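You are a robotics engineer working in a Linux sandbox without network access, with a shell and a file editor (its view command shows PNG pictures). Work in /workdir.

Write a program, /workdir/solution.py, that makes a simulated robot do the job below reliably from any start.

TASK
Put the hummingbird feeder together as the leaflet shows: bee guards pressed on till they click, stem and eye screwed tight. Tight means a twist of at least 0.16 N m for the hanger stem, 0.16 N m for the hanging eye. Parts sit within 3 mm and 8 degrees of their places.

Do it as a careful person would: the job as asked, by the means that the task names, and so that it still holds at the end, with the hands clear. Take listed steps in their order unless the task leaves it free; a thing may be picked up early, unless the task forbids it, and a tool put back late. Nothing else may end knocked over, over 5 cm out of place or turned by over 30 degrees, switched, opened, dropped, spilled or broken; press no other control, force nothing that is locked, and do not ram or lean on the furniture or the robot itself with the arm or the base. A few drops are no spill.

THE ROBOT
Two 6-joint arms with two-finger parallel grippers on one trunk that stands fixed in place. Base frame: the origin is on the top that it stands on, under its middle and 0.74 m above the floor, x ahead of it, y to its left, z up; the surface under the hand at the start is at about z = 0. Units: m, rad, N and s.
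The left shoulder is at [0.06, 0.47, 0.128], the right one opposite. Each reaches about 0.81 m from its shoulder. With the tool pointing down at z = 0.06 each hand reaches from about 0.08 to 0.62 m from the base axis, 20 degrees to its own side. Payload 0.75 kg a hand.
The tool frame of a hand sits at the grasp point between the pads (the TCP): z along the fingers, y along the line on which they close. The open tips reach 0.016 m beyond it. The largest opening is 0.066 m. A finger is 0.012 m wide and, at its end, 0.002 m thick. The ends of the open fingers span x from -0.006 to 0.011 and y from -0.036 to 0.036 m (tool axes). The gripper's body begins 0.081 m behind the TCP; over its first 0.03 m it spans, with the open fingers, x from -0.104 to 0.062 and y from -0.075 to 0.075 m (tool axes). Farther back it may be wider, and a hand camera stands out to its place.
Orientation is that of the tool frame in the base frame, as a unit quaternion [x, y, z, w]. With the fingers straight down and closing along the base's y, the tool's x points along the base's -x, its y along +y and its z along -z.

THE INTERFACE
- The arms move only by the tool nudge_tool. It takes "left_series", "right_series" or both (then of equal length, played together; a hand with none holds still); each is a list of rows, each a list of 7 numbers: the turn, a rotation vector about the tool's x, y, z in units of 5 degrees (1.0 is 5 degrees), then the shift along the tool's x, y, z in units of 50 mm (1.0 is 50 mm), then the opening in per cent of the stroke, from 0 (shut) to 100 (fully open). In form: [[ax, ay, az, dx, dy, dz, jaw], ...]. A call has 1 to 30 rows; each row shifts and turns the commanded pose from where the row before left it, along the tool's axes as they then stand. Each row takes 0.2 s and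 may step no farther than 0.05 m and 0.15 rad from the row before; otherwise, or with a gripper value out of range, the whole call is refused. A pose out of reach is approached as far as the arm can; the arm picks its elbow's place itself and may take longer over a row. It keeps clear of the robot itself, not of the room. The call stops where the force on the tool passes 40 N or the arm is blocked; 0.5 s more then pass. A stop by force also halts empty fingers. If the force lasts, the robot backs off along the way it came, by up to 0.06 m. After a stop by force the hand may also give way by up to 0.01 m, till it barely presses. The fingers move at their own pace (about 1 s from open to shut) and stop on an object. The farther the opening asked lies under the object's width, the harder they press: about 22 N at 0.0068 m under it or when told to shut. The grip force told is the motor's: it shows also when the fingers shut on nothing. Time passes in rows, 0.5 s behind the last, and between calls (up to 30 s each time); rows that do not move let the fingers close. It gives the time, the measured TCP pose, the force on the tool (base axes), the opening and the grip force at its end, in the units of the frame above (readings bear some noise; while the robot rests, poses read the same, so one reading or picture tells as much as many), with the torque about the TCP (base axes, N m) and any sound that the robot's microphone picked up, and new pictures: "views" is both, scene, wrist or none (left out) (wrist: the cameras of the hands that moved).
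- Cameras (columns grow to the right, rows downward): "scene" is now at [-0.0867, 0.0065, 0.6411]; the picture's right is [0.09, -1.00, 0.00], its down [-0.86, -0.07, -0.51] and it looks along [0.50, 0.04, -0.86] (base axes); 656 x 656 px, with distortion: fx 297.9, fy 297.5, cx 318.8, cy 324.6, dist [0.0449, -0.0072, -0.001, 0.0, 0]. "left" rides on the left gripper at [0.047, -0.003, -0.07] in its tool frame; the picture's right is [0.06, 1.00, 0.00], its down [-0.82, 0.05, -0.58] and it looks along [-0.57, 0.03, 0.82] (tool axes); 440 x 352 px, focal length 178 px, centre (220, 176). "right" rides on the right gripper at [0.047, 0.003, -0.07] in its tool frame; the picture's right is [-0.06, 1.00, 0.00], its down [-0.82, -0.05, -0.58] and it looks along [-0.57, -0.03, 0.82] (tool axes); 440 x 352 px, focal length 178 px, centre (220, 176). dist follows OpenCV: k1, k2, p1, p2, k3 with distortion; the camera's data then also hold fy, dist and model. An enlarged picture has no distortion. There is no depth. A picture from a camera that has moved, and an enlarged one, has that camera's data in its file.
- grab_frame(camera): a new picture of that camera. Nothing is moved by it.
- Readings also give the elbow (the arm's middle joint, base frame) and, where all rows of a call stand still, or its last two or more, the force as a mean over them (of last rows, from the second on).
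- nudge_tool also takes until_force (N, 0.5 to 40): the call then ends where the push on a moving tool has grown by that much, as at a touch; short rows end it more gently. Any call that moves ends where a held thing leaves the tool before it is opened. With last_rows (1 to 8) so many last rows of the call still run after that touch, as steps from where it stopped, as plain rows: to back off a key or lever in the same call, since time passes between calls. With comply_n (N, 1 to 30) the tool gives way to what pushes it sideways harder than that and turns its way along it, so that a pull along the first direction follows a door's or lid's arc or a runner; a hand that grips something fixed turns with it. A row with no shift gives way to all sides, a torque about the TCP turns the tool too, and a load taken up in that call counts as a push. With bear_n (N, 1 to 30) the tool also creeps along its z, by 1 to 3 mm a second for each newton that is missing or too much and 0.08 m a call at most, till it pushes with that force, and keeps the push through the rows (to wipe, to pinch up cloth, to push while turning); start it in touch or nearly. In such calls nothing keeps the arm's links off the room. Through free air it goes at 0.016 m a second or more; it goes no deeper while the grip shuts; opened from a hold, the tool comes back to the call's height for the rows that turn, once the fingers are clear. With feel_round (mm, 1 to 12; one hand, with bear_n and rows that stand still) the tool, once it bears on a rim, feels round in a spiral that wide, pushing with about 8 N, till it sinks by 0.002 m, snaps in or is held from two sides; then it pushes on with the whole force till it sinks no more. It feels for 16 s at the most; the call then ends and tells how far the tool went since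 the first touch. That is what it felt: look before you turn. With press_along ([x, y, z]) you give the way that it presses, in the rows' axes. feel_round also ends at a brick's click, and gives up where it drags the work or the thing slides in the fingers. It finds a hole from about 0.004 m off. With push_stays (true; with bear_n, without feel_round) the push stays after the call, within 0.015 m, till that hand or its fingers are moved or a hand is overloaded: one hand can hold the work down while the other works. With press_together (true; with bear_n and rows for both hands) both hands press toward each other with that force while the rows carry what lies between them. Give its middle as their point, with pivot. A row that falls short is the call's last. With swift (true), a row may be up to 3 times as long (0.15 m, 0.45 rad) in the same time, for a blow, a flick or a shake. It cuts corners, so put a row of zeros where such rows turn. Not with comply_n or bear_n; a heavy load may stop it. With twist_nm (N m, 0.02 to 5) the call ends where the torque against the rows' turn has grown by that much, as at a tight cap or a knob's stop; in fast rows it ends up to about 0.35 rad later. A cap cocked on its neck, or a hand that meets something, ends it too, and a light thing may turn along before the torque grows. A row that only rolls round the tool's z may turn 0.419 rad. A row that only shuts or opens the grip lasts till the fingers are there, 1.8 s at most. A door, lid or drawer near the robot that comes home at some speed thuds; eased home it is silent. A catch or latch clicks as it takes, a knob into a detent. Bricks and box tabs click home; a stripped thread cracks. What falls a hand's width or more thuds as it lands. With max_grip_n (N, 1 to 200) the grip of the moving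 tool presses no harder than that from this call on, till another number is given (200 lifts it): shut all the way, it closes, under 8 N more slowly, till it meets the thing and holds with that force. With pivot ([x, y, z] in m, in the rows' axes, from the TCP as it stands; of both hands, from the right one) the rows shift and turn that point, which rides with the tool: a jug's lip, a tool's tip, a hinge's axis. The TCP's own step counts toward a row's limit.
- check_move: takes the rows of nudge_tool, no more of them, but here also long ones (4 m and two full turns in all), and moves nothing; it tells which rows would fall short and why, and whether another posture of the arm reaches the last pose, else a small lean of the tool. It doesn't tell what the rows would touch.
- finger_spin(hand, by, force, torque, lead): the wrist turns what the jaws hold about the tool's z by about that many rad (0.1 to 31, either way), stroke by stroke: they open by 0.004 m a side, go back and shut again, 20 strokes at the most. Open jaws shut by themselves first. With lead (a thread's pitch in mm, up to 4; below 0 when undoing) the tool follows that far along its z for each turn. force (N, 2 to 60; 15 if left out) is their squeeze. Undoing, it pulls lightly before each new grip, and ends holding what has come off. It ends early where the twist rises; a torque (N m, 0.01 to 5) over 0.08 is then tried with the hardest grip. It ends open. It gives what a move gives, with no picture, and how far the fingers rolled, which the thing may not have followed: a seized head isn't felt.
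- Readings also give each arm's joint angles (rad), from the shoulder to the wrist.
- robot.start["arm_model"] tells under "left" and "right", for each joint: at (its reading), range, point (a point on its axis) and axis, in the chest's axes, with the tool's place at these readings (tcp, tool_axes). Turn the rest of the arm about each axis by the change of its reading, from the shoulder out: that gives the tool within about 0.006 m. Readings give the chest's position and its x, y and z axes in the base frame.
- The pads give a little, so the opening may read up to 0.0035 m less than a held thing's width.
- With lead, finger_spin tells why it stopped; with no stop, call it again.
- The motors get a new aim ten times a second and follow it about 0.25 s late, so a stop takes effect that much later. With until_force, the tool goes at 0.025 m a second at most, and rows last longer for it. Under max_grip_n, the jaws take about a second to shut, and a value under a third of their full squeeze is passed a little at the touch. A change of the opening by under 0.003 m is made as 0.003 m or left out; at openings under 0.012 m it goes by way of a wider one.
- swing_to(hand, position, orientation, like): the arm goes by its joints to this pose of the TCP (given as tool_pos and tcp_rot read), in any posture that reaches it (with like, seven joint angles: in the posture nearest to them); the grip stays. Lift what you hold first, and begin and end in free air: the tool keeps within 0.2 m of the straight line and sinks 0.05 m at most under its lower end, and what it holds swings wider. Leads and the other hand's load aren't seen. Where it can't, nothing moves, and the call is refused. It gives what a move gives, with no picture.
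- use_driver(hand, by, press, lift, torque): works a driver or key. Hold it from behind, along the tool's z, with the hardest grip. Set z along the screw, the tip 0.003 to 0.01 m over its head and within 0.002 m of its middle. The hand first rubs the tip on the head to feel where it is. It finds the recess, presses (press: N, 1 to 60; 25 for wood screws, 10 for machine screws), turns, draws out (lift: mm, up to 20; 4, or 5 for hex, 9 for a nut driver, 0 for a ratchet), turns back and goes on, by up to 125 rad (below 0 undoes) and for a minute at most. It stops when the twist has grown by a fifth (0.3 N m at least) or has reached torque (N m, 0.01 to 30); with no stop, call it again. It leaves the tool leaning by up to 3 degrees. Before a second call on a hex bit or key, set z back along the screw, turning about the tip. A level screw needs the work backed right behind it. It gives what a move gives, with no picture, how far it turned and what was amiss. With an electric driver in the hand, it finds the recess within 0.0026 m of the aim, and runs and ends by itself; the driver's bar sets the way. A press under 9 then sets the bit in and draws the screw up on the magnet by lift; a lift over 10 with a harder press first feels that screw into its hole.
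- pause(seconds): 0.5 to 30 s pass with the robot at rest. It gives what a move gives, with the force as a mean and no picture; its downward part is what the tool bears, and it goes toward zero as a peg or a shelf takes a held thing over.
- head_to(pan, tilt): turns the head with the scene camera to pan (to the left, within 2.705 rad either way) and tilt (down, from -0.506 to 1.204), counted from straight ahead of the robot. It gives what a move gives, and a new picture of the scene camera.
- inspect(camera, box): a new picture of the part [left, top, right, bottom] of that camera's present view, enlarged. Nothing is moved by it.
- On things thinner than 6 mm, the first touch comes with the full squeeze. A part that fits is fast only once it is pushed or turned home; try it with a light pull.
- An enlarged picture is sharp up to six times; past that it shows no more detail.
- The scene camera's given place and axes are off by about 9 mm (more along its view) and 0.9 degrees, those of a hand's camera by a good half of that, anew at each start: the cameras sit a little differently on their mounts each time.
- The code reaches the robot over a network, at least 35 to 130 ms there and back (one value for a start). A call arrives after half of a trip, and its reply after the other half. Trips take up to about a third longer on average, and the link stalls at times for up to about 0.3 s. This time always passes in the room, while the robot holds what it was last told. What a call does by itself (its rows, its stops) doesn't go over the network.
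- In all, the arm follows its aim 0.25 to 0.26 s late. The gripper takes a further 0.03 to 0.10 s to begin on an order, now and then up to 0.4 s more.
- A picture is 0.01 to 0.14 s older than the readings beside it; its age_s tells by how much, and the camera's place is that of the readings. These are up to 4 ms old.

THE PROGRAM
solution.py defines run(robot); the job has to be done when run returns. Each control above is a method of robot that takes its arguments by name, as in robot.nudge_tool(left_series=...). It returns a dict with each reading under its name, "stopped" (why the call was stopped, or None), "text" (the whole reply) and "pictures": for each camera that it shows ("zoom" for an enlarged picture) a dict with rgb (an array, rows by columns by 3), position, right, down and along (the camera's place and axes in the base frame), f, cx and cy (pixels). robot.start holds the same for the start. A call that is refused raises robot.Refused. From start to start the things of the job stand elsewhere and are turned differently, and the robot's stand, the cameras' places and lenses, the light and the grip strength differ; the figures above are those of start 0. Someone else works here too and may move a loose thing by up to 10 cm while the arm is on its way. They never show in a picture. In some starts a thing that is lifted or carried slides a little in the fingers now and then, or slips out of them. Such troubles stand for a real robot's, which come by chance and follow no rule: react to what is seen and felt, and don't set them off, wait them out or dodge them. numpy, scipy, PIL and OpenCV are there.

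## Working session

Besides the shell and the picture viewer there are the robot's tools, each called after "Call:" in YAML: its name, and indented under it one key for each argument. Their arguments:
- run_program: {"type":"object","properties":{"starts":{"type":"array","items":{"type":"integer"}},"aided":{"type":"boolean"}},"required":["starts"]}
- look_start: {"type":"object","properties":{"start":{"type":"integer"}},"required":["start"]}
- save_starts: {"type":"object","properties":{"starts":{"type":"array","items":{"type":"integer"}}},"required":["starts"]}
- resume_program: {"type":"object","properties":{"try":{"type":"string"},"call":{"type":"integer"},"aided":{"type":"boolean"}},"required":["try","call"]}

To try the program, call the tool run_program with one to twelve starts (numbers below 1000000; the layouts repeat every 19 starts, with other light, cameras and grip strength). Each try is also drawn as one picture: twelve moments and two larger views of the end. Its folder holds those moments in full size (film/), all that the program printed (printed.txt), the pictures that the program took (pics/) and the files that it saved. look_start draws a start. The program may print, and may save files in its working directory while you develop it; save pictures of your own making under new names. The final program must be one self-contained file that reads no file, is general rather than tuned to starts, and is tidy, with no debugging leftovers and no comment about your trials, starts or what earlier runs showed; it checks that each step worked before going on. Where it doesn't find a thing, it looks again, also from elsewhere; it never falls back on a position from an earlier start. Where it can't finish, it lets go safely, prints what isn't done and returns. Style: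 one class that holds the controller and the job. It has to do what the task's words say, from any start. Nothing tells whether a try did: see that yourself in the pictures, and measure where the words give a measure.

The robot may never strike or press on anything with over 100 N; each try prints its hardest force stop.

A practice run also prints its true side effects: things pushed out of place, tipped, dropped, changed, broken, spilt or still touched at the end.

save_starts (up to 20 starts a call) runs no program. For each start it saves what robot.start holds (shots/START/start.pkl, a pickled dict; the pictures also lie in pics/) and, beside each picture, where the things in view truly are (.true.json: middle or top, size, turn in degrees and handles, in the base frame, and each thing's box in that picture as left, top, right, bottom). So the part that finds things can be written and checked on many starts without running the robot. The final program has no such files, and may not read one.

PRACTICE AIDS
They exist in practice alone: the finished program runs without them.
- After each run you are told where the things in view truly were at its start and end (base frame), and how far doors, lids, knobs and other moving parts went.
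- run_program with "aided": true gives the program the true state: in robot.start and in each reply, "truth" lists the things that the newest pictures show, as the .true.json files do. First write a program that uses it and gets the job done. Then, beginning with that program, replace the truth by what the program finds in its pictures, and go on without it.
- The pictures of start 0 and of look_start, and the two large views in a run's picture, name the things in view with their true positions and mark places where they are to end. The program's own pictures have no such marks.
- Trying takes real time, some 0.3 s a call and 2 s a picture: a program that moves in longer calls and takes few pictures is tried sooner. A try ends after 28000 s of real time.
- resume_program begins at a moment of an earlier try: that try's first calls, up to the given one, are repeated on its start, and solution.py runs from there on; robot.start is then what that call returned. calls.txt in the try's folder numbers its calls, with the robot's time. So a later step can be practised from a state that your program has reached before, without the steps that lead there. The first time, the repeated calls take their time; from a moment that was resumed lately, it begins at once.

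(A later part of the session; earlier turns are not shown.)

Call:
run_program:
  starts: [12]
  aided: true

```text
start 12: the program ran to its end; ended at 2 s after 11 calls; force stops 0; side effects: none; picture: runs/002_start12/film.png
truly, at the start (base frame, m): feeder dish middle [0.372, 0.002, 0.032], turned -87.0 degrees; feeder cover middle [0.392, 0.373, 0.014], turned 134.0 degrees; feeder flower middle [0.186, -0.172, 0.008], turned 58.0 degrees; feeder flower middle [0.343, -0.305, 0.008], turned -41.0 degrees; feeder flower middle [0.167, -0.347, 0.008], turned 135.0 degrees; feeder flower middle [0.554, 0.107, 0.008], turned 37.0 degrees; feeder flower middle [0.416, -0.405, 0.008], turned 171.0 degrees; ant moat middle [0.362, 0.176, 0.012], turned 17.0 degrees; bee guard middle [0.342, -0.484, 0.008], turned 166.0 degrees; bee guard middle [0.262, -0.12, 0.008], turned 22.0 degrees; bee guard middle [0.295, 0.126, 0.008], turned -169.0 degrees; bee guard middle [0.363, -0.216, 0.008], turned -50.0 degrees; bee guard middle [0.418, -0.33, 0.008], turned 18.0 degrees; hanger stem middle [0.406, -0.135, 0.01], turned 35.0 degrees; hanging eye middle [0.449, -0.248, 0.008], turned -120.0 degrees; hummingbird feeder leaflet middle [0.651, -0.261, 0.133], turned -96.0 degrees
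truly, at the end (base frame, m): feeder dish middle [0.372, 0.002, 0.032], turned -87.0 degrees; feeder cover middle [0.392, 0.373, 0.014], turned 134.0 degrees; feeder flower middle [0.186, -0.172, 0.008], turned 58.0 degrees; feeder flower middle [0.343, -0.305, 0.008], turned -41.0 degrees; feeder flower middle [0.167, -0.347, 0.008], turned 135.0 degrees; feeder flower middle [0.554, 0.107, 0.008], turned 37.0 degrees; feeder flower middle [0.416, -0.405, 0.008], turned 171.0 degrees; ant moat middle [0.362, 0.176, 0.012], turned 17.0 degrees; bee guard middle [0.342, -0.484, 0.008], turned 166.0 degrees; bee guard middle [0.262, -0.12, 0.008], turned 22.0 degrees; bee guard middle [0.295, 0.126, 0.008], turned -169.0 degrees; bee guard middle [0.363, -0.216, 0.008], turned -50.0 degrees; bee guard middle [0.418, -0.33, 0.008], turned 18.0 degrees; hanger stem middle [0.406, -0.135, 0.01], turned 35.0 degrees; hanging eye middle [0.449, -0.248, 0.008], turned -120.0 degrees; hummingbird feeder leaflet middle [0.651, -0.261, 0.133], turned -96.0 degrees
9, -0.248, 0.008], 'size': [0.037, 0.022, 0.05], 'yaw': -120.0, 'tilt': 104, 'foot_top_z': [-0.009, 0.025]}
{'name': 'hummingbird feeder leaflet', 'centre': [0.651, -0.261, 0.133], 'size': [0.42, 0.193, 0.265], 'yaw': -96.0, 'tilt': 0, 'foot_top_z': [0.0, 0.265]}
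feeder dish {'position': array([-0.0928,  0.0021,  0.6353]), 'right': array([ 0.0316, -0.9995,  0.    ]), 'down': array([-0.9002, -0.0284, -0.4344]), 'along': array([ 0.4342,  0.0137, -0.9007]), 'f': 1728.9, 'cx': 297.0, 'cy': 693.3, 'age_s': 0.136, 'rgb': (656, 656, 3)} 5.97 times; it has an f, cx and cy of its own
feeder cover {'position': array([-0.0928,  0.0021,  0.6353]), 'right': array([ 0.0316, -0.9995,  0.    ]), 'down': array([-0.9002, -0.0284, -0.4344]), 'along': array([ 0.4342,  0.0137, -0.9007]), 'f': 1742.8, 'cx': 1115.2, 'cy': 724.1, 'age_s': 0.12, 'rgb': (656, 656, 3)} 6.02 times; it has an f, cx and cy of its own
feeder flower {'position': array([-0.0928,  0.0021,  0.6353]), 'right': array([ 0.0316, -0.9995,  0.    ]), 'down': array([-0.9002, -0.0284, -0.4344]), 'along': array([ 0.4342,  0.0137, -0.9007]), 'f': 3163.9, 'cx': -512.0, 'cy': 214.2, 'age_s': 0.137, 'rgb': (656, 656, 3)} 10.93 times; it has an f, cx and cy of its own
ant moat {'position': array([-0.0928,  0.0021,  0.6353]), 'right': array([ 0.0316, -0.9995,  0.    ]), 'down': array([-0.9002, -0.0284, -0.4344]), 'along': array([ 0.4342,  0.0137, -0.9007]), 'f': 3180.8, 'cx': 993.1, 'cy': 936.1, 'age_s': 0.131, 'rgb': (656, 656, 3)} 10.99 times; it has an f, cx and cy of its own
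bee guard {'position': array([-0.0928,  0.0021,  0.6353]), 'right': array([ 0.0316, -0.9995,  0.    ]), 'down': array([-0.9002, -0.0284, -0.4344]), 'along': array([ 0.4342,  0.0137, -0.9007]), 'f': 3202.2, 'cx': -1766.6, 'cy': 779.3, 'age_s': 0.135, 'rgb': (656, 656, 3)} 11.06 times; it has an f, cx and cy of its own
hanger stem {'position': array([-0.0928,  0.0021,  0.6353]), 'right': array([ 0.0316, -0.9995,  0.    ]), 'down': array([-0.9003, -0.0284, -0.4344]), 'along': array([ 0.4342,  0.0137, -0.9007]), 'f': 3180.8, 'cx': -286.5, 'cy': 1034.2, 'age_s': 0.128, 'rgb': (656, 656, 3)} 10.99 times; it has an f, cx and cy of its own
hanging eye {'position': array([-0.0928,  0.0021,  0.6353]), 'right': array([ 0.0316, -0.9995,  0.    ]), 'down': array([-0.9003, -0.0284, -0.4344]), 'along': array([ 0.4342,  0.0137, -0.9007]), 'f': 3189.3, 'cx': -721.9, 'cy': 1164.4, 'age_s': 0.112, 'rgb': (656, 656, 3)} 11.02 times; it has an f, cx and cy of its own
```

```bash
cd /workdir; ls -R runs/002_start12 | head -60; cat runs/002_start12/calls.txt; python3 -c "
from PIL import Image
import glob
f=sorted(glob.glob('runs/002_start12/pics/*zoom*.png'))
print(f)
W=Image.new('RGB',(656*2,560*2))
for k,i in enumerate([7,9,8,10]): W.paste(Image.open(f[i]),(656*(k%2),560*(k//2)))
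W.save('v/leaf.png')
W=Image.new('RGB',(656*3,656*2))
for k,i in enumerate([0,1,2,3,5,6]): W.paste(Image.open(f[i]),(656*(k%3),656*(k//3)))
W.save('v/parts.png')
"
```

```text
runs/002_start12:
calls.txt
film
film.png
pics
printed.txt
solution.py

runs/002_start12/film:
00_0s.png
01_0s.png
02_0s.png
03_0s.png
04_0s.png
05_0s.png
06_2s.png
07_2s.png
08_2s.png
09_2s.png
10_2s.png
11_2s.png

runs/002_start12/pics:
000_left.json
000_left.png
000_right.json
000_right.png
000_scene.json
000_scene.png
001_zoom.json
001_zoom.png
002_zoom.json
002_zoom.png
003_zoom.json
003_zoom.png
004_zoom.json
004_zoom.png
005_zoom.json
005_zoom.png
006_zoom.json
006_zoom.png
007_zoom.json
007_zoom.png
008_zoom.json
008_zoom.png
009_zoom.json
009_zoom.png
010_zoom.json
010_zoom.png
011_zoom.json
011_zoom.png
1 0.1 s inspect
2 0.3 s inspect
3 0.4 s inspect
4 0.6 s inspect
5 0.8 s inspect
6 0.9 s inspect
7 1.1 s inspect
8 1.2 s inspect
9 1.4 s inspect
10 1.6 s inspect
11 1.7 s inspect
['runs/002_start12/pics/001_zoom.png', 'runs/002_start12/pics/002_zoom.png', 'runs/002_start12/pics/003_zoom.png', 'runs/002_start12/pics/004_zoom.png', 'runs/002_start12/pics/005_zoom.png', 'runs/002_start12/pics/006_zoom.png', 'runs/002_start12/pics/007_zoom.png', 'runs/002_start12/pics/008_zoom.png', 'runs/002_start12/pics/009_zoom.png', 'runs/002_start12/pics/010_zoom.png', 'runs/002_start12/pics/011_zoom.png']
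```

View /workdir/v/leaf.png

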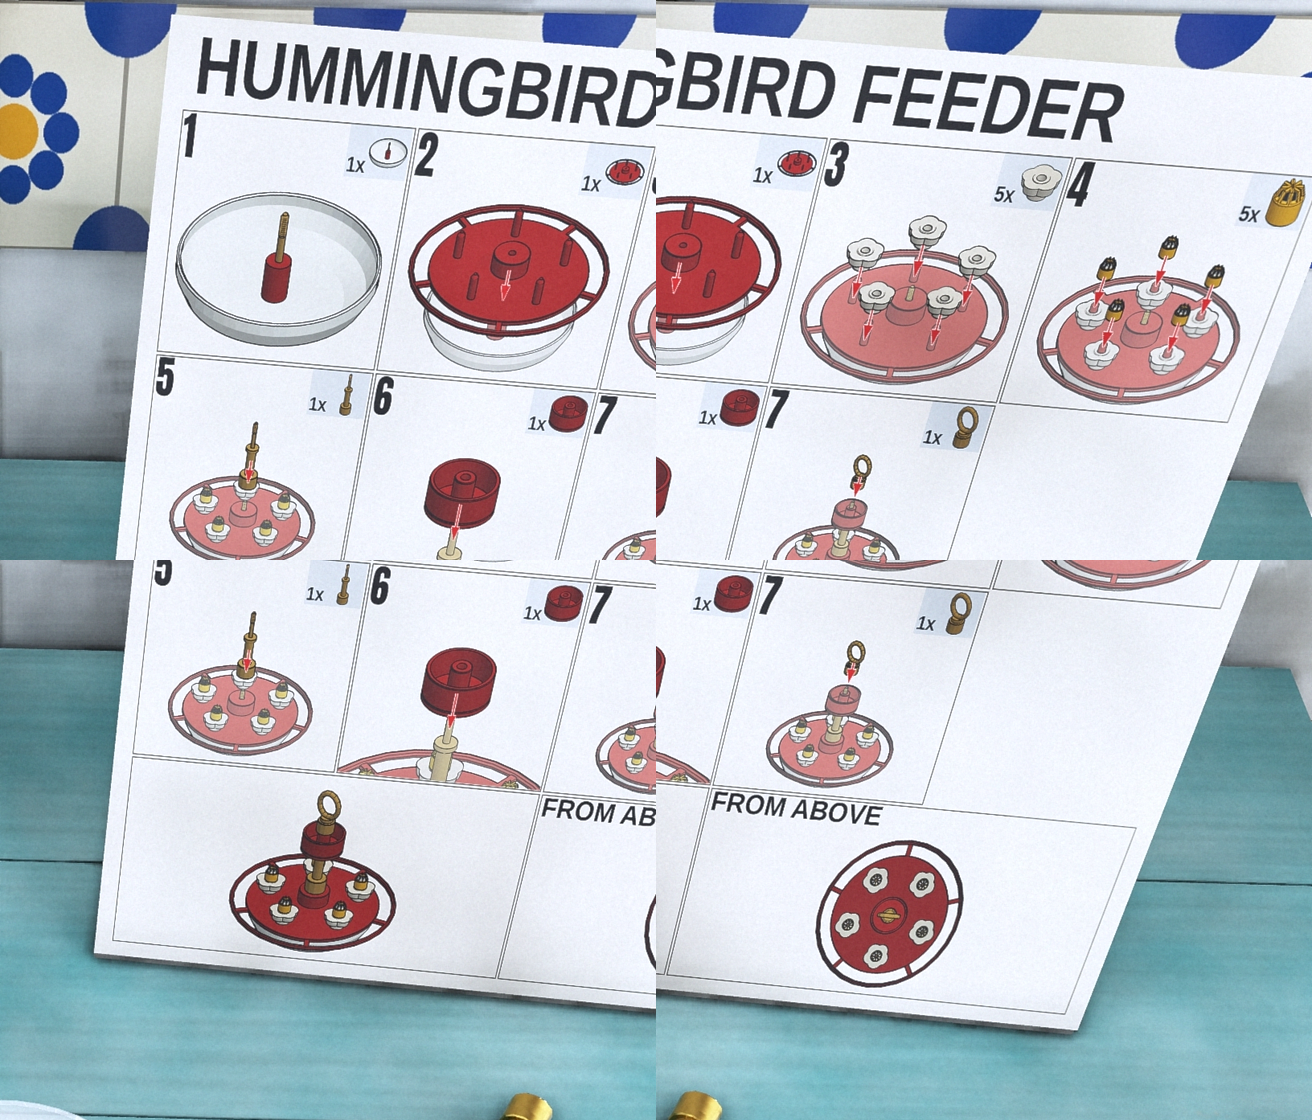

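View /workdir/v/parts.png

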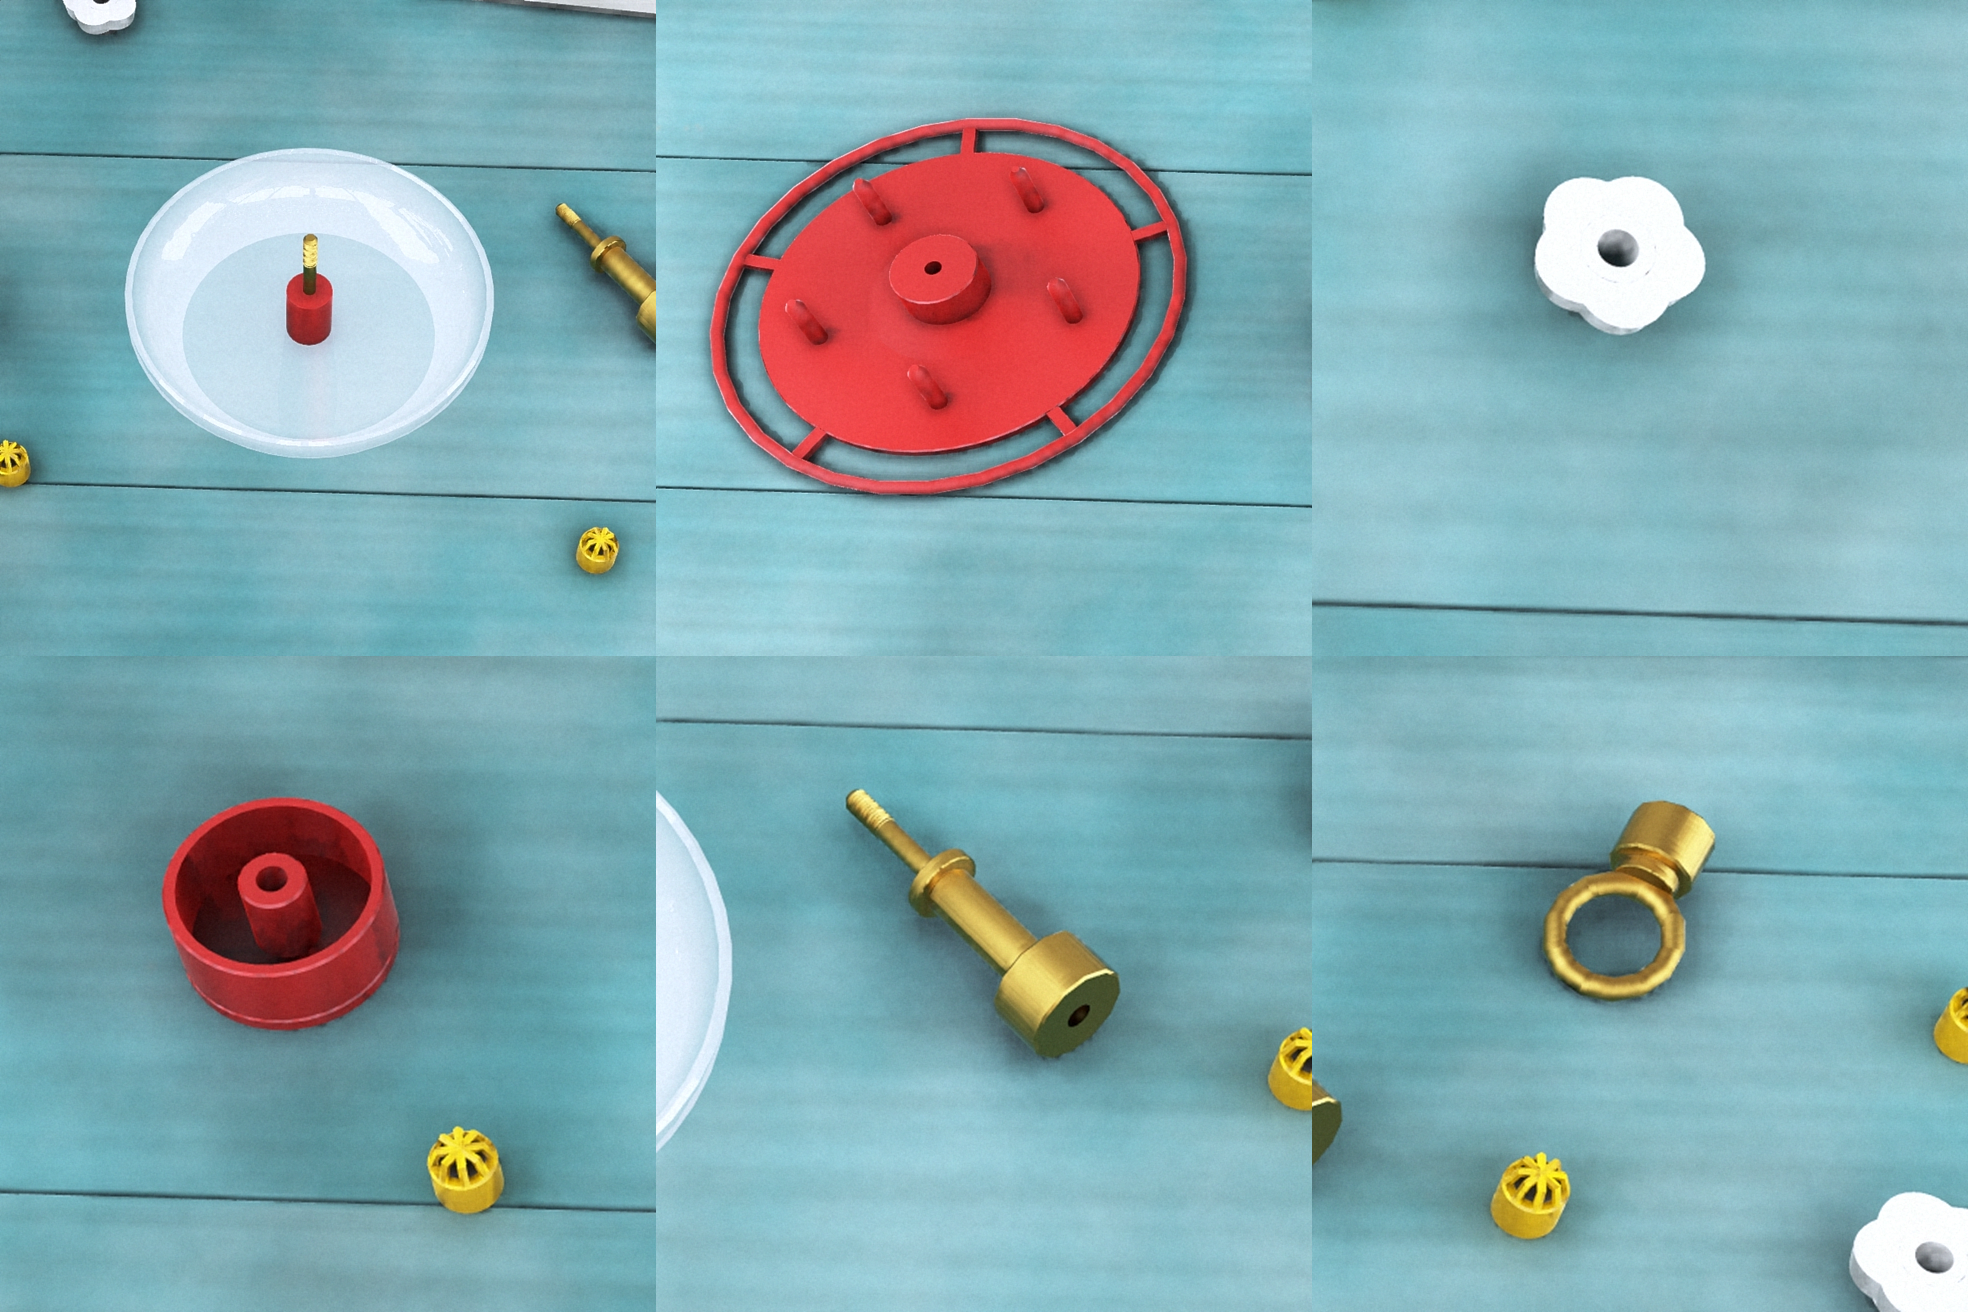

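```bash
cd /workdir; cat > solution.py <<'EOF'
import numpy as np, pickle, os, time
from scipy.spatial.transform import Rotation as Rot
np.set_printoptions(precision=4, suppress=True, linewidth=150)
LOG=[]
def slim(r):
    o={k:v for k,v in r.items() if k!='pictures'}
    o['pictures']={c:{a:b for a,b in p.items() if a!='rgb'} for c,p in (r.get('pictures') or {}).items()}
    return o
class C:
    def __init__(s, robot):
        s.r=robot; s.last=dict(robot.start); s.jaw={'left':100,'right':100}
        s.cmd={h:s.pose(h) for h in s.jaw}
        LOG.append(('start',{},slim(robot.start),dict(s.cmd)))
    def call(s,name,**kw):
        t=time.time()
        r=getattr(s.r,name)(**kw)
        s.last.update({k:v for k,v in r.items() if v is not None})
        LOG.append((name,kw,slim(r),dict(s.cmd),time.time()-t))
        return r
    def pose(s,h):
        return np.array(s.last[h+'_tool_pos']), Rot.from_quat(s.last[h+'_tcp_rot']).as_matrix()
    def rows(s,h,p1,R1,step=0.03,ast=0.12,hold=0):
        p0,R0=s.cmd[h]
        w=Rot.from_matrix(R0.T@R1).as_rotvec()
        n=int(max(1,np.ceil(np.linalg.norm(p1-p0)/step),np.ceil(np.linalg.norm(w)/ast)))
        out=[];R=R0
        for i in range(n):
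            out.append([*map(float,w/n/np.radians(5)),*map(float,R.T@(p1-p0)/n/0.05),s.jaw[h]])
            R=R@Rot.from_rotvec(w/n).as_matrix()
        out+=[[0,0,0,0,0,0,s.jaw[h]]]*hold
        s.cmd[h]=(np.array(p1),R1)
        return out
    def go(s,h,p,R=None,hold=0,step=0.03,**kw):
        if R is None: R=s.cmd[h][1]
        r=s.call('nudge_tool',**{h+'_series':s.rows(h,np.array(p,float),R,hold=hold,step=step)},**kw)
        pm,Rm=s.pose(h)
        print(len(LOG)-1,h,'cmd',np.array(p),'err mm',np.round((pm-p)*1000,1),'rot',np.round(np.degrees(Rot.from_matrix(Rm@R.T).as_rotvec()),2),'F',r[h+'_contact_force'],r['stopped'],r['time'])
        return r
def down(yaw=0,tilt=0):
    return Rot.from_euler('z',yaw,degrees=True).as_matrix()@np.diag([-1.,1,-1])@Rot.from_euler('y',tilt,degrees=True).as_matrix()
def run(robot):
    print(os.getcwd(), os.listdir('.'), [a for a in dir(robot) if not a.startswith('_')])
    c=C(robot)
    try:
        h='left'
        r=c.go(h,[0.392,0.373,0.15],down(),views='wrist'); print(r['text'])
        c.go(h,[0.392,0.373,0.15],hold=3)
        c.go(h,[0.392,0.373,0.08],views='wrist')
        p=np.array([0.392,0.373,0.08])
        for ax in range(3):
            for d in [1,1,1,1,2,2,-1,-1,-1,-1,-2,-2,-2,-2,2,2]:
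                p[ax]+=d/1000
                c.go(h,p.copy())
        c.call('grab_frame',camera=h)
        c.jaw[h]=0
        r=c.go(h,p,hold=1,views='wrist'); print(r['text'])
        c.call('inspect',camera=h,box=[165,130,275,218])
        c.jaw[h]=30
        r=c.go(h,p,hold=1,views='wrist'); print(r['text'])
        r=c.call('inspect',camera=h,box=[165,130,275,218]); print(r['text'], r['pictures']['zoom']['rgb'].shape)
        r=c.call('inspect',camera=h,box=[0,0,440,352]); print(r['text'], r['pictures']['zoom']['rgb'].shape)
        r=c.call('inspect',camera=h,box=[100,0,320,352]); print(r['text'], r['pictures']['zoom']['rgb'].shape)
        r=c.call('inspect',camera=h,box=[100,50,320,270]); print(r['text'], r['pictures']['zoom']['rgb'].shape)
    finally:
        pickle.dump(LOG,open('log.pkl','wb'))
EOF
```

```text
(no output)
```

Call:
run_program:
  starts: [12]
  aided: true

```text
start 12: the program ran to its end; ended at 50 s after 59 calls; force stops 0; side effects: none; picture: runs/003_start12/film.png
truly, at the start (base frame, m): feeder dish middle [0.372, 0.002, 0.032], turned -87.0 degrees; feeder cover middle [0.392, 0.373, 0.014], turned 134.0 degrees; feeder flower middle [0.186, -0.172, 0.008], turned 58.0 degrees; feeder flower middle [0.343, -0.305, 0.008], turned -41.0 degrees; feeder flower middle [0.167, -0.347, 0.008], turned 135.0 degrees; feeder flower middle [0.554, 0.107, 0.008], turned 37.0 degrees; feeder flower middle [0.416, -0.405, 0.008], turned 171.0 degrees; ant moat middle [0.362, 0.176, 0.012], turned 17.0 degrees; bee guard middle [0.342, -0.484, 0.008], turned 166.0 degrees; bee guard middle [0.262, -0.12, 0.008], turned 22.0 degrees; bee guard middle [0.295, 0.126, 0.008], turned -169.0 degrees; bee guard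 middle [0.363, -0.216, 0.008], turned -50.0 degrees; bee guard middle [0.418, -0.33, 0.008], turned 18.0 degrees; hanger stem middle [0.406, -0.135, 0.01], turned 35.0 degrees; hanging eye middle [0.449, -0.248, 0.008], turned -120.0 degrees; hummingbird feeder leaflet middle [0.651, -0.261, 0.133], turned -96.0 degrees
truly, at the end (base frame, m): feeder dish middle [0.372, 0.002, 0.032], turned -87.0 degrees; feeder cover middle [0.392, 0.373, 0.014], turned 134.0 degrees; feeder flower middle [0.186, -0.172, 0.008], turned 58.0 degrees; feeder flower middle [0.343, -0.305, 0.008], turned -41.0 degrees; feeder flower middle [0.167, -0.347, 0.008], turned 135.0 degrees; feeder flower middle [0.554, 0.107, 0.008], turned 37.0 degrees; feeder flower middle [0.416, -0.405, 0.008], turned 171.0 degrees; ant moat middle [0.362, 0.176, 0.012], turned 17.0 degrees; bee guard middle [0.342, -0.484, 0.008], turned 166.0 degrees; bee guard middle [0.262, -0.12, 0.008], turned 22.0 degrees; bee guard middle [0.295, 0.126, 0.008], turned -169.0 degrees; bee guard middle [0.363, -0.216, 0.008], turned -50.0 degrees; bee guard middle [0.418, -0.33, 0.008], turned 18.0 degrees; hanger stem middle [0.406, -0.135, 0.01], turned 35.0 degrees; hanging eye middle [0.449, -0.248, 0.008], turned -120.0 degrees; hummingbird feeder leaflet middle [0.651, -0.261, 0.133], turned -96.0 degrees
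 0.11 -0.69 -0.11] F [0.1, -1.2, 1.3] None 43.5
50 left cmd [0.392 0.373 0.078] err mm [ 1.8 -0.8  2.3] rot [ 0.11 -0.69 -0.11] F [0.4, 1.1, 0.9] None 44.4
51 left cmd [0.392 0.373 0.08 ] err mm [ 0.8 -0.5  0.4] rot [ 0.23 -0.34 -0.11] F [0.3, -0.1, -1.1] None 45.2
53 left cmd [0.392 0.373 0.08 ] err mm [ 0.3 -0.6  0.4] rot [ 0.23 -0.23 -0.23] F [0.3, -0.2, -0.3] None 47.2
time: 47.2
left_tool_pos: [0.3923, 0.3724, 0.0804]
left_tcp_rot: [0.002, 1.0, 0.002, 0.002]
left_contact_force: [0.3, -0.2, -0.3]
left_mean force: [-0.25, -0.23, -0.03]
left_ft_torque: [0.01, -0.02, 0.0]
left_width: 0.0
left_grip_force: 25.2
left_joint angles: [0.288, 0.075, 0.0, 1.991, -0.003, 1.073, 0.284]
left_elbow: [0.1388, 0.4471, 0.4231]
right_tool_pos: [0.3521, -0.3945, 0.3042]
right_tcp_rot: [0.0, 1.0, -0.003, -0.01]
right_contact_force: [0.2, -0.7, 0.0]
right_mean force: [0.13, 0.08, 0.0]
right_ft_torque: [-0.03, -0.04, -0.02]
right_width: 0.0661
right_grip_force: 0.1
right_joint angles: [0.253, -0.148, 0.0, 1.484, 0.0, 1.827, 0.251]
right_elbow: [0.0739, -0.4661, 0.4341]
left joints allow a turn about the tool's z of: [3.316, -2.618]
chest position: [-0.0, 0.0001, 0.1278]
chest axes: [[1.0, 0.0, 0.0], [0.0, 1.0, 0.0], [0.0, 0.0, 1.0]]
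head pan, tilt: [0.031, 1.122]
55 left cmd [0.392 0.373 0.08 ] err mm [ 0.3 -0.7  0.4] rot [ 0.11 -0.23 -0.23] F [0.5, -0.6, 1.0] None 48.9
time: 48.9
left_tool_pos: [0.3923, 0.3723, 0.0804]
left_tcp_rot: [0.002, 1.0, 0.001, 0.002]
left_contact_force: [0.5, -0.6, 1.0]
left_mean force: [-0.29, -0.55, -0.02]
left_ft_torque: [0.0, 0.02, -0.03]
left_width: 0.02
left_grip_force: 0.1
left_joint angles: [0.288, 0.075, 0.0, 1.991, -0.003, 1.073, 0.284]
left_elbow: [0.1388, 0.4471, 0.4231]
right_tool_pos: [0.3522, -0.3945, 0.3042]
right_tcp_rot: [0.0, 1.0, -0.003, -0.01]
right_contact_force: [0.6, -0.4, 1.4]
right_mean force: [0.08, -0.01, 0.04]
right_ft_torque: [-0.01, 0.0, 0.0]
right_width: 0.0661
right_grip_force: 0.1
right_joint angles: [0.253, -0.148, 0.0, 1.484, 0.0, 1.827, 0.251]
right_elbow: [0.0739, -0.4661, 0.4341]
left joints allow a turn about the tool's z of: [3.316, -2.618]
chest position: [-0.0, 0.0001, 0.1278]
chest axes: [[1.0, 0.0, 0.0], [0.0, 1.0, 0.0], [0.0, 0.0, 1.0]]
head pan, tilt: [0.031, 1.122]
4.00 times; it has an f, cx and cy of its own (352, 440, 3)
1.00 times; it has an f, cx and cy of its own (352, 440, 3)
1.00 times; it has an f, cx and cy of its own (352, 440, 3)
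1.60 times; it has an f, cx and cy of its own (352, 440, 3)
```

```bash
cd /workdir; ls . runs runs/003*/ runs/003*/pics; cat runs/003*/printed.txt
```

```text
.:
pics
runs
shots
solution.py
start0
v

runs:
002_start12
003_start12

runs/003_start12/:
calls.txt
film
film.png
log.pkl
pics
printed.txt
solution.py

runs/003_start12/pics:
000_left.json
000_left.png
000_right.json
000_right.png
000_scene.json
000_scene.png
001_left.json
001_left.png
003_left.json
003_left.png
060_left.json
060_left.png
061_left.json
061_left.png
063_zoom.json
063_zoom.png
064_left.json
064_left.png
065_zoom.json
065_zoom.png
066_zoom.json
066_zoom.png
067_zoom.json
067_zoom.png
068_zoom.json
068_zoom.png
/workdir/runs/003_start12 ['.link', 'solution.py', 'printed.txt', 'pics'] ['Refused', 'start']
1 left cmd [0.392 0.373 0.15 ] err mm [2.5 1.4 3.2] rot [ 0.11 -0.46 -0.11] F [1.5, 0.1, 0.4] None 1.4
time: 1.4
left_tool_pos: [0.3945, 0.3744, 0.1532]
left_tcp_rot: [0.001, 1.0, 0.001, 0.004]
left_contact_force: [1.5, 0.1, 0.4]
left_ft_torque: [0.0, 0.02, -0.01]
left_width: 0.0661
left_grip_force: 0.0
left_joint angles: [0.281, -0.01, 0.0, 1.836, -0.003, 1.311, 0.278]
left_elbow: [0.114, 0.454, 0.4289]
right_tool_pos: [0.3523, -0.3949, 0.3046]
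right_tcp_rot: [0.0, 1.0, -0.004, -0.009]
right_contact_force: [-0.3, 0.2, -1.2]
right_ft_torque: [0.02, -0.04, -0.01]
right_width: 0.0661
right_grip_force: 0.1
right_joint angles: [0.253, -0.15, 0.0, 1.482, -0.003, 1.829, 0.251]
right_elbow: [0.0739, -0.4661, 0.4341]
left joints allow a turn about the tool's z of: [3.316, -2.618]
chest position: [-0.0, 0.0001, 0.1278]
chest axes: [[1.0, 0.0, 0.0], [0.0, 1.0, 0.0], [0.0, 0.0, 1.0]]
head pan, tilt: [0.031, 1.122]
2 left cmd [0.392 0.373 0.15 ] err mm [2.9 1.5 2.7] rot [ 0.23 -0.46 -0.11] F [0.6, 0.0, 0.0] None 2.9
3 left cmd [0.392 0.373 0.08 ] err mm [3.2 1.6 4.5] rot [ 0.23 -0.46 -0.11] F [-0.4, 0.0, 0.7] None 4.1
4 left cmd [0.393 0.373 0.08 ] err mm [2.1 1.6 2.9] rot [ 0.23 -0.34 -0.11] F [-0.9, 0.0, 0.4] None 5.0
5 left cmd [0.394 0.373 0.08 ] err mm [1.  1.6 1.7] rot [ 0.34 -0.11 -0.11] F [-1.2, 0.7, 0.5] None 5.8
6 left cmd [0.395 0.373 0.08 ] err mm [-0.2  1.5  0.8] rot [ 0.34  0.   -0.11] F [-1.2, -0.2, 0.8] None 6.7
7 left cmd [0.396 0.373 0.08 ] err mm [-1.4  1.7  0. ] rot [ 0.34  0.11 -0.11] F [-2.4, 0.6, -0.1] None 7.5
8 left cmd [0.398 0.373 0.08 ] err mm [-1.7  1.2  0.1] rot [ 0.34  0.11 -0.11] F [-1.5, 0.4, -0.2] None 8.5
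9 left cmd [0.4   0.373 0.08 ] err mm [-2.1  0.8 -0.1] rot [ 0.34  0.11 -0.11] F [-1.5, 0.6, -0.8] None 9.3
10 left cmd [0.399 0.373 0.08 ] err mm [-0.9  0.7  0. ] rot [ 0.34  0.11 -0.11] F [-0.8, -0.6, -0.3] None 10.2
11 left cmd [0.398 0.373 0.08 ] err mm [0.1 0.7 0. ] rot [ 0.34  0.11 -0.11] F [0.7, -0.5, 0.3] None 11.0
12 left cmd [0.397 0.373 0.08 ] err mm [1.1 0.7 0. ] rot [ 0.34  0.11 -0.11] F [0.9, -0.2, 0.3] None 12.1
13 left cmd [0.396 0.373 0.08 ] err mm [ 1.5  0.8 -0.4] rot [ 0.34  0.23 -0.11] F [1.0, -0.3, 0.1] None 12.9
14 left cmd [0.394 0.373 0.08 ] err mm [ 1.9  1.2 -2.1] rot [ 0.46  0.46 -0.11] F [1.2, -0.4, -0.1] None 13.8
15 left cmd [0.392 0.373 0.08 ] err mm [ 2.6  1.5 -2.7] rot [ 0.34  0.34 -0.11] F [1.8, -0.3, -1.2] None 14.6
16 left cmd [0.39  0.373 0.08 ] err mm [ 2.5  2.1 -2.4] rot [ 0.34  0.34 -0.11] F [3.0, 0.0, 0.5] None 15.5
17 left cmd [0.388 0.373 0.08 ] err mm [ 3.1  1.8 -2.6] rot [ 0.34  0.34 -0.11] F [1.3, 0.6, -0.2] None 16.3
18 left cmd [0.39  0.373 0.08 ] err mm [ 1.   1.8 -2.6] rot [ 0.34  0.34 -0.11] F [0.5, 0.2, 0.2] None 17.2
19 left cmd [0.392 0.373 0.08 ] err mm [-1.3  1.9 -2.5] rot [ 0.34  0.34 -0.11] F [-0.4, 0.8, -0.5] None 18.0
20 left cmd [0.392 0.374 0.08 ] err mm [-1.2  0.9 -2.4] rot [ 0.34  0.34 -0.11] F [-1.0, 0.7, -1.0] None 18.9
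21 left cmd [0.392 0.375 0.08 ] err mm [-1.1 -0.1 -2.3] rot [ 0.34  0.34 -0.11] F [0.1, 0.6, -0.2] None 19.8
22 left cmd [0.392 0.376 0.08 ] err mm [-1.  -1.  -2.2] rot [ 0.34  0.34 -0.23] F [0.7, 0.5, -0.4] None 20.6
23 left cmd [0.392 0.377 0.08 ] err mm [-0.9 -1.8 -2.1] rot [ 0.34  0.34 -0.23] F [0.6, 0.1, -0.2] None 21.5
24 left cmd [0.392 0.379 0.08 ] err mm [-0.2 -1.7 -2.1] rot [ 0.34  0.34 -0.11] F [0.7, -1.0, -0.4] None 22.3
25 left cmd [0.392 0.381 0.08 ] err mm [ 0.3 -1.6 -2.3] rot [ 0.34  0.34 -0.11] F [1.3, -0.8, -0.2] None 23.2
26 left cmd [0.392 0.38  0.08 ] err mm [ 0.2 -0.6 -2.3] rot [ 0.34  0.34 -0.11] F [1.0, -0.4, -1.0] None 24.0
27 left cmd [0.392 0.379 0.08 ] err mm [ 0.2  0.4 -2.3] rot [ 0.34  0.34 -0.11] F [1.2, 0.2, -0.1] None 24.9
28 left cmd [0.392 0.378 0.08 ] err mm [ 0.2  1.4 -2.3] rot [ 0.34  0.34 -0.11] F [0.9, 0.2, -0.3] None 25.7
29 left cmd [0.392 0.377 0.08 ] err mm [ 0.1  2.4 -2.2] rot [ 0.34  0.23 -0.11] F [0.6, -0.6, -0.5] None 26.6
30 left cmd [0.392 0.375 0.08 ] err mm [-0.1  3.  -1.8] rot [0.34 0.23 0.  ] F [-0.4, 0.2, -0.8] None 27.4
31 left cmd [0.392 0.373 0.08 ] err mm [-0.4  3.4 -1.6] rot [0.34 0.23 0.  ] F [-0.5, 1.0, -0.8] None 28.2
32 left cmd [0.392 0.371 0.08 ] err mm [-1.   3.  -1.7] rot [ 0.34  0.23 -0.11] F [-1.3, 1.1, -1.0] None 29.1
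33 left cmd [0.392 0.369 0.08 ] err mm [-0.6  3.4 -0.8] rot [0.34 0.11 0.  ] F [-1.0, 0.8, -0.7] None 29.9
34 left cmd [0.392 0.371 0.08 ] err mm [-0.5  1.1 -0.7] rot [0.34 0.11 0.  ] F [-0.3, -0.4, 0.2] None 30.8
35 left cmd [0.392 0.373 0.08 ] err mm [-0.5 -0.9 -0.6] rot [0.34 0.11 0.  ] F [-0.4, 0.1, -0.2] None 31.6
36 left cmd [0.392 0.373 0.081] err mm [-0.7 -0.8 -1.6] rot [0.34 0.11 0.  ] F [-0.3, -0.2, -0.8] None 32.5
37 left cmd [0.392 0.373 0.082] err mm [-1.5 -0.5 -2.6] rot [0.34 0.34 0.  ] F [-0.8, -0.9, -0.7] None 33.3
38 left cmd [0.392 0.373 0.083] err mm [-1.4 -0.5 -3.5] rot [ 0.34  0.34 -0.11] F [0.7, -0.2, -1.8] None 34.1
39 left cmd [0.392 0.373 0.084] err mm [-2.  -0.3 -4.3] rot [ 0.46  0.46 -0.11] F [0.0, -0.5, -0.9] None 35.0
40 left cmd [0.392 0.373 0.086] err mm [-2.5 -0.1 -5.4] rot [ 0.46  0.8  -0.11] F [-1.0, -0.1, -0.6] None 35.8
41 left cmd [0.392 0.373 0.088] err mm [-3.2  0.  -5.9] rot [ 0.57  0.92 -0.11] F [0.0, 0.5, -1.4] None 36.7
42 left cmd [0.392 0.373 0.087] err mm [-2.8  0.  -4.4] rot [ 0.57  0.8  -0.11] F [-0.5, 0.1, -1.5] None 37.5
43 left cmd [0.392 0.373 0.086] err mm [-2.1  0.  -3.5] rot [ 0.46  0.69 -0.11] F [0.4, 0.1, -0.4] None 38.4
44 left cmd [0.392 0.373 0.085] err mm [-1.5 -0.2 -2.4] rot [ 0.46  0.46 -0.11] F [0.3, -0.5, -0.5] None 39.2
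45 left cmd [0.392 0.373 0.084] err mm [-0.9 -0.3 -1.2] rot [ 0.46  0.34 -0.11] F [0.7, -0.4, -0.7] None 40.0
46 left cmd [0.392 0.373 0.082] err mm [ 0.8 -1.   0.6] rot [ 0.23 -0.11 -0.11] F [0.6, -0.9, 0.3] None 40.9
47 left cmd [0.392 0.373 0.08 ] err mm [ 1.8 -0.8  2.5] rot [ 0.23 -0.34 -0.11] F [-0.6, -0.8, 0.8] None 41.8
48 left cmd [0.392 0.373 0.078] err mm [ 1.9 -1.1  3.4] rot [ 0.11 -0.57 -0.11] F [0.4, -0.1, 0.3] None 42.7
49 left cmd [0.392 0.373 0.076] err mm [ 1.9 -0.9  4.4] rot [ 0.11 -0.69 -0.11] F [0.1, -1.2, 1.3] None 43.5
50 left cmd [0.392 0.373 0.078] err mm [ 1.8 -0.8  2.3] rot [ 0.11 -0.69 -0.11] F [0.4, 1.1, 0.9] None 44.4
51 left cmd [0.392 0.373 0.08 ] err mm [ 0.8 -0.5  0.4] rot [ 0.23 -0.34 -0.11] F [0.3, -0.1, -1.1] None 45.2
53 left cmd [0.392 0.373 0.08 ] err mm [ 0.3 -0.6  0.4] rot [ 0.23 -0.23 -0.23] F [0.3, -0.2, -0.3] None 47.2
time: 47.2
left_tool_pos: [0.3923, 0.3724, 0.0804]
left_tcp_rot: [0.002, 1.0, 0.002, 0.002]
left_contact_force: [0.3, -0.2, -0.3]
left_mean force: [-0.25, -0.23, -0.03]
left_ft_torque: [0.01, -0.02, 0.0]
left_width: 0.0
left_grip_force: 25.2
left_joint angles: [0.288, 0.075, 0.0, 1.991, -0.003, 1.073, 0.284]
left_elbow: [0.1388, 0.4471, 0.4231]
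right_tool_pos: [0.3521, -0.3945, 0.3042]
right_tcp_rot: [0.0, 1.0, -0.003, -0.01]
right_contact_force: [0.2, -0.7, 0.0]
right_mean force: [0.13, 0.08, 0.0]
right_ft_torque: [-0.03, -0.04, -0.02]
right_width: 0.0661
right_grip_force: 0.1
right_joint angles: [0.253, -0.148, 0.0, 1.484, 0.0, 1.827, 0.251]
right_elbow: [0.0739, -0.4661, 0.4341]
left joints allow a turn about the tool's z of: [3.316, -2.618]
chest position: [-0.0, 0.0001, 0.1278]
chest axes: [[1.0, 0.0, 0.0], [0.0, 1.0, 0.0], [0.0, 0.0, 1.0]]
head pan, tilt: [0.031, 1.122]
55 left cmd [0.392 0.373 0.08 ] err mm [ 0.3 -0.7  0.4] rot [ 0.11 -0.23 -0.23] F [0.5, -0.6, 1.0] None 48.9
time: 48.9
left_tool_pos: [0.3923, 0.3723, 0.0804]
left_tcp_rot: [0.002, 1.0, 0.001, 0.002]
left_contact_force: [0.5, -0.6, 1.0]
left_mean force: [-0.29, -0.55, -0.02]
left_ft_torque: [0.0, 0.02, -0.03]
left_width: 0.02
left_grip_force: 0.1
left_joint angles: [0.288, 0.075, 0.0, 1.991, -0.003, 1.073, 0.284]
left_elbow: [0.1388, 0.4471, 0.4231]
right_tool_pos: [0.3522, -0.3945, 0.3042]
right_tcp_rot: [0.0, 1.0, -0.003, -0.01]
right_contact_force: [0.6, -0.4, 1.4]
right_mean force: [0.08, -0.01, 0.04]
right_ft_torque: [-0.01, 0.0, 0.0]
right_width: 0.0661
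right_grip_force: 0.1
right_joint angles: [0.253, -0.148, 0.0, 1.484, 0.0, 1.827, 0.251]
right_elbow: [0.0739, -0.4661, 0.4341]
left joints allow a turn about the tool's z of: [3.316, -2.618]
chest position: [-0.0, 0.0001, 0.1278]
chest axes: [[1.0, 0.0, 0.0], [0.0, 1.0, 0.0], [0.0, 0.0, 1.0]]
head pan, tilt: [0.031, 1.122]
4.00 times; it has an f, cx and cy of its own (352, 440, 3)
1.00 times; it has an f, cx and cy of its own (352, 440, 3)
1.00 times; it has an f, cx and cy of its own (352, 440, 3)
1.60 times; it has an f, cx and cy of its own (352, 440, 3)
```

```bash
cd /workdir; cat > mont.py <<'EOF'
import sys
from PIL import Image, ImageDraw
def mont(files,out,cols=3,scale=1.0,label=True):
    ims=[Image.open(f).convert('RGB') for f in files]
    ims=[im.resize((int(im.width*scale),int(im.height*scale)),Image.LANCZOS) for im in ims]
    w=max(i.width for i in ims);h=max(i.height for i in ims)
    W=Image.new('RGB',(w*min(cols,len(ims)),h*((len(ims)+cols-1)//cols)))
    for k,im in enumerate(ims):
        if label: ImageDraw.Draw(im).text((3,3),files[k].split('/')[-1][:-4],fill=(255,0,255))
        W.paste(im,(w*(k%cols),h*(k//cols)))
    W.save(out)
if __name__=='__main__':
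    mont(sys.argv[4:],sys.argv[1],int(sys.argv[2]),float(sys.argv[3]))
EOF
cd runs/003_start12/pics; python3 /workdir/mont.py /workdir/v/a.png 3 1 001_left.png 003_left.png 061_left.png 063_zoom.png 064_left.png 065_zoom.png; cat 063_zoom.json 067_zoom.json 068_zoom.json; cd ..; python3 -c "
import pickle,numpy as np
L=pickle.load(open('log.pkl','rb'))
print([ (l[0],round(l[4],2)) for l in L[1:]][:8], [ (l[0],round(l[4],2)) for l in L[1:]][-9:])
print(L[3][2].keys())
for l in L[1:52]: print(l[2]['left_joint angles'])
" | head -20
```

```text
{"position": [0.3444, 0.3697, 0.15], "right": [-0.0556, 0.9985, 0.0036], "down": [0.815, 0.0434, 0.5778], "along": [0.5767, 0.0351, -0.8162], "f": 711.9, "cx": 220.0, "cy": 184.0, "age_s": 0.106}{"position": [0.3445, 0.3696, 0.15], "right": [-0.0563, 0.9984, 0.0028], "down": [0.815, 0.0444, 0.5776], "along": [0.5767, 0.0348, -0.8163], "f": 178.0, "cx": 220.0, "cy": 176.0, "age_s": 0.134}{"position": [0.3445, 0.3696, 0.15], "right": [-0.0564, 0.9984, 0.0028], "down": [0.815, 0.0445, 0.5776], "along": [0.5767, 0.0348, -0.8163], "f": 284.7, "cx": 236.0, "cy": 201.6, "age_s": 0.118}[('nudge_tool', 2.07), ('nudge_tool', 1.04), ('nudge_tool', 1.83), ('nudge_tool', 0.87), ('nudge_tool', 0.75), ('nudge_tool', 1.81), ('nudge_tool', 0.7), ('nudge_tool', 0.76)] [('nudge_tool', 0.59), ('grab_frame', 0.83), ('nudge_tool', 1.59), ('inspect', 1.23), ('nudge_tool', 1.38), ('inspect', 0.51), ('inspect', 0.63), ('inspect', 0.66), ('inspect', 0.63)]
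dict_keys(['stopped', 'text', 'time', 'left_tool_pos', 'left_tcp_rot', 'left_contact_force', 'left_ft_torque', 'left_width', 'left_grip_force', 'left_joint angles', 'left_elbow', 'right_tool_pos', 'right_tcp_rot', 'right_contact_force', 'right_ft_torque', 'right_width', 'right_grip_force', 'right_joint angles', 'right_elbow', "left joints allow a turn about the tool's z of", 'chest position', 'chest axes', 'head pan, tilt', 'truth', 'pictures'])
[0.281, -0.01, 0.0, 1.836, -0.003, 1.311, 0.278]
[0.281, -0.009, 0.0, 1.836, -0.005, 1.309, 0.279]
[0.281, 0.073, 0.0, 1.979, -0.005, 1.084, 0.281]
[0.281, 0.077, 0.0, 1.981, -0.005, 1.082, 0.281]
[0.281, 0.08, 0.0, 1.981, -0.005, 1.082, 0.281]
[0.281, 0.082, 0.0, 1.981, -0.005, 1.082, 0.281]
[0.281, 0.086, 0.0, 1.979, -0.005, 1.082, 0.281]
[0.281, 0.089, 0.0, 1.974, -0.005, 1.084, 0.281]
[0.281, 0.094, 0.0, 1.965, -0.005, 1.086, 0.281]
[0.281, 0.096, 0.0, 1.965, -0.005, 1.086, 0.281]
[0.281, 0.096, 0.0, 1.965, -0.005, 1.086, 0.281]
[0.281, 0.096, 0.0, 1.965, -0.005, 1.086, 0.281]
[0.281, 0.096, 0.0, 1.967, -0.005, 1.086, 0.281]
[0.281, 0.096, 0.0, 1.974, -0.005, 1.082, 0.281]
[0.281, 0.091, 0.0, 1.981, -0.005, 1.079, 0.281]
[0.281, 0.084, 0.0, 1.99, -0.005, 1.075, 0.281]
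[0.283, 0.08, 0.0, 1.997, -0.005, 1.073, 0.284]
[0.283, 0.08, 0.0, 1.997, -0.005, 1.073, 0.284]
```

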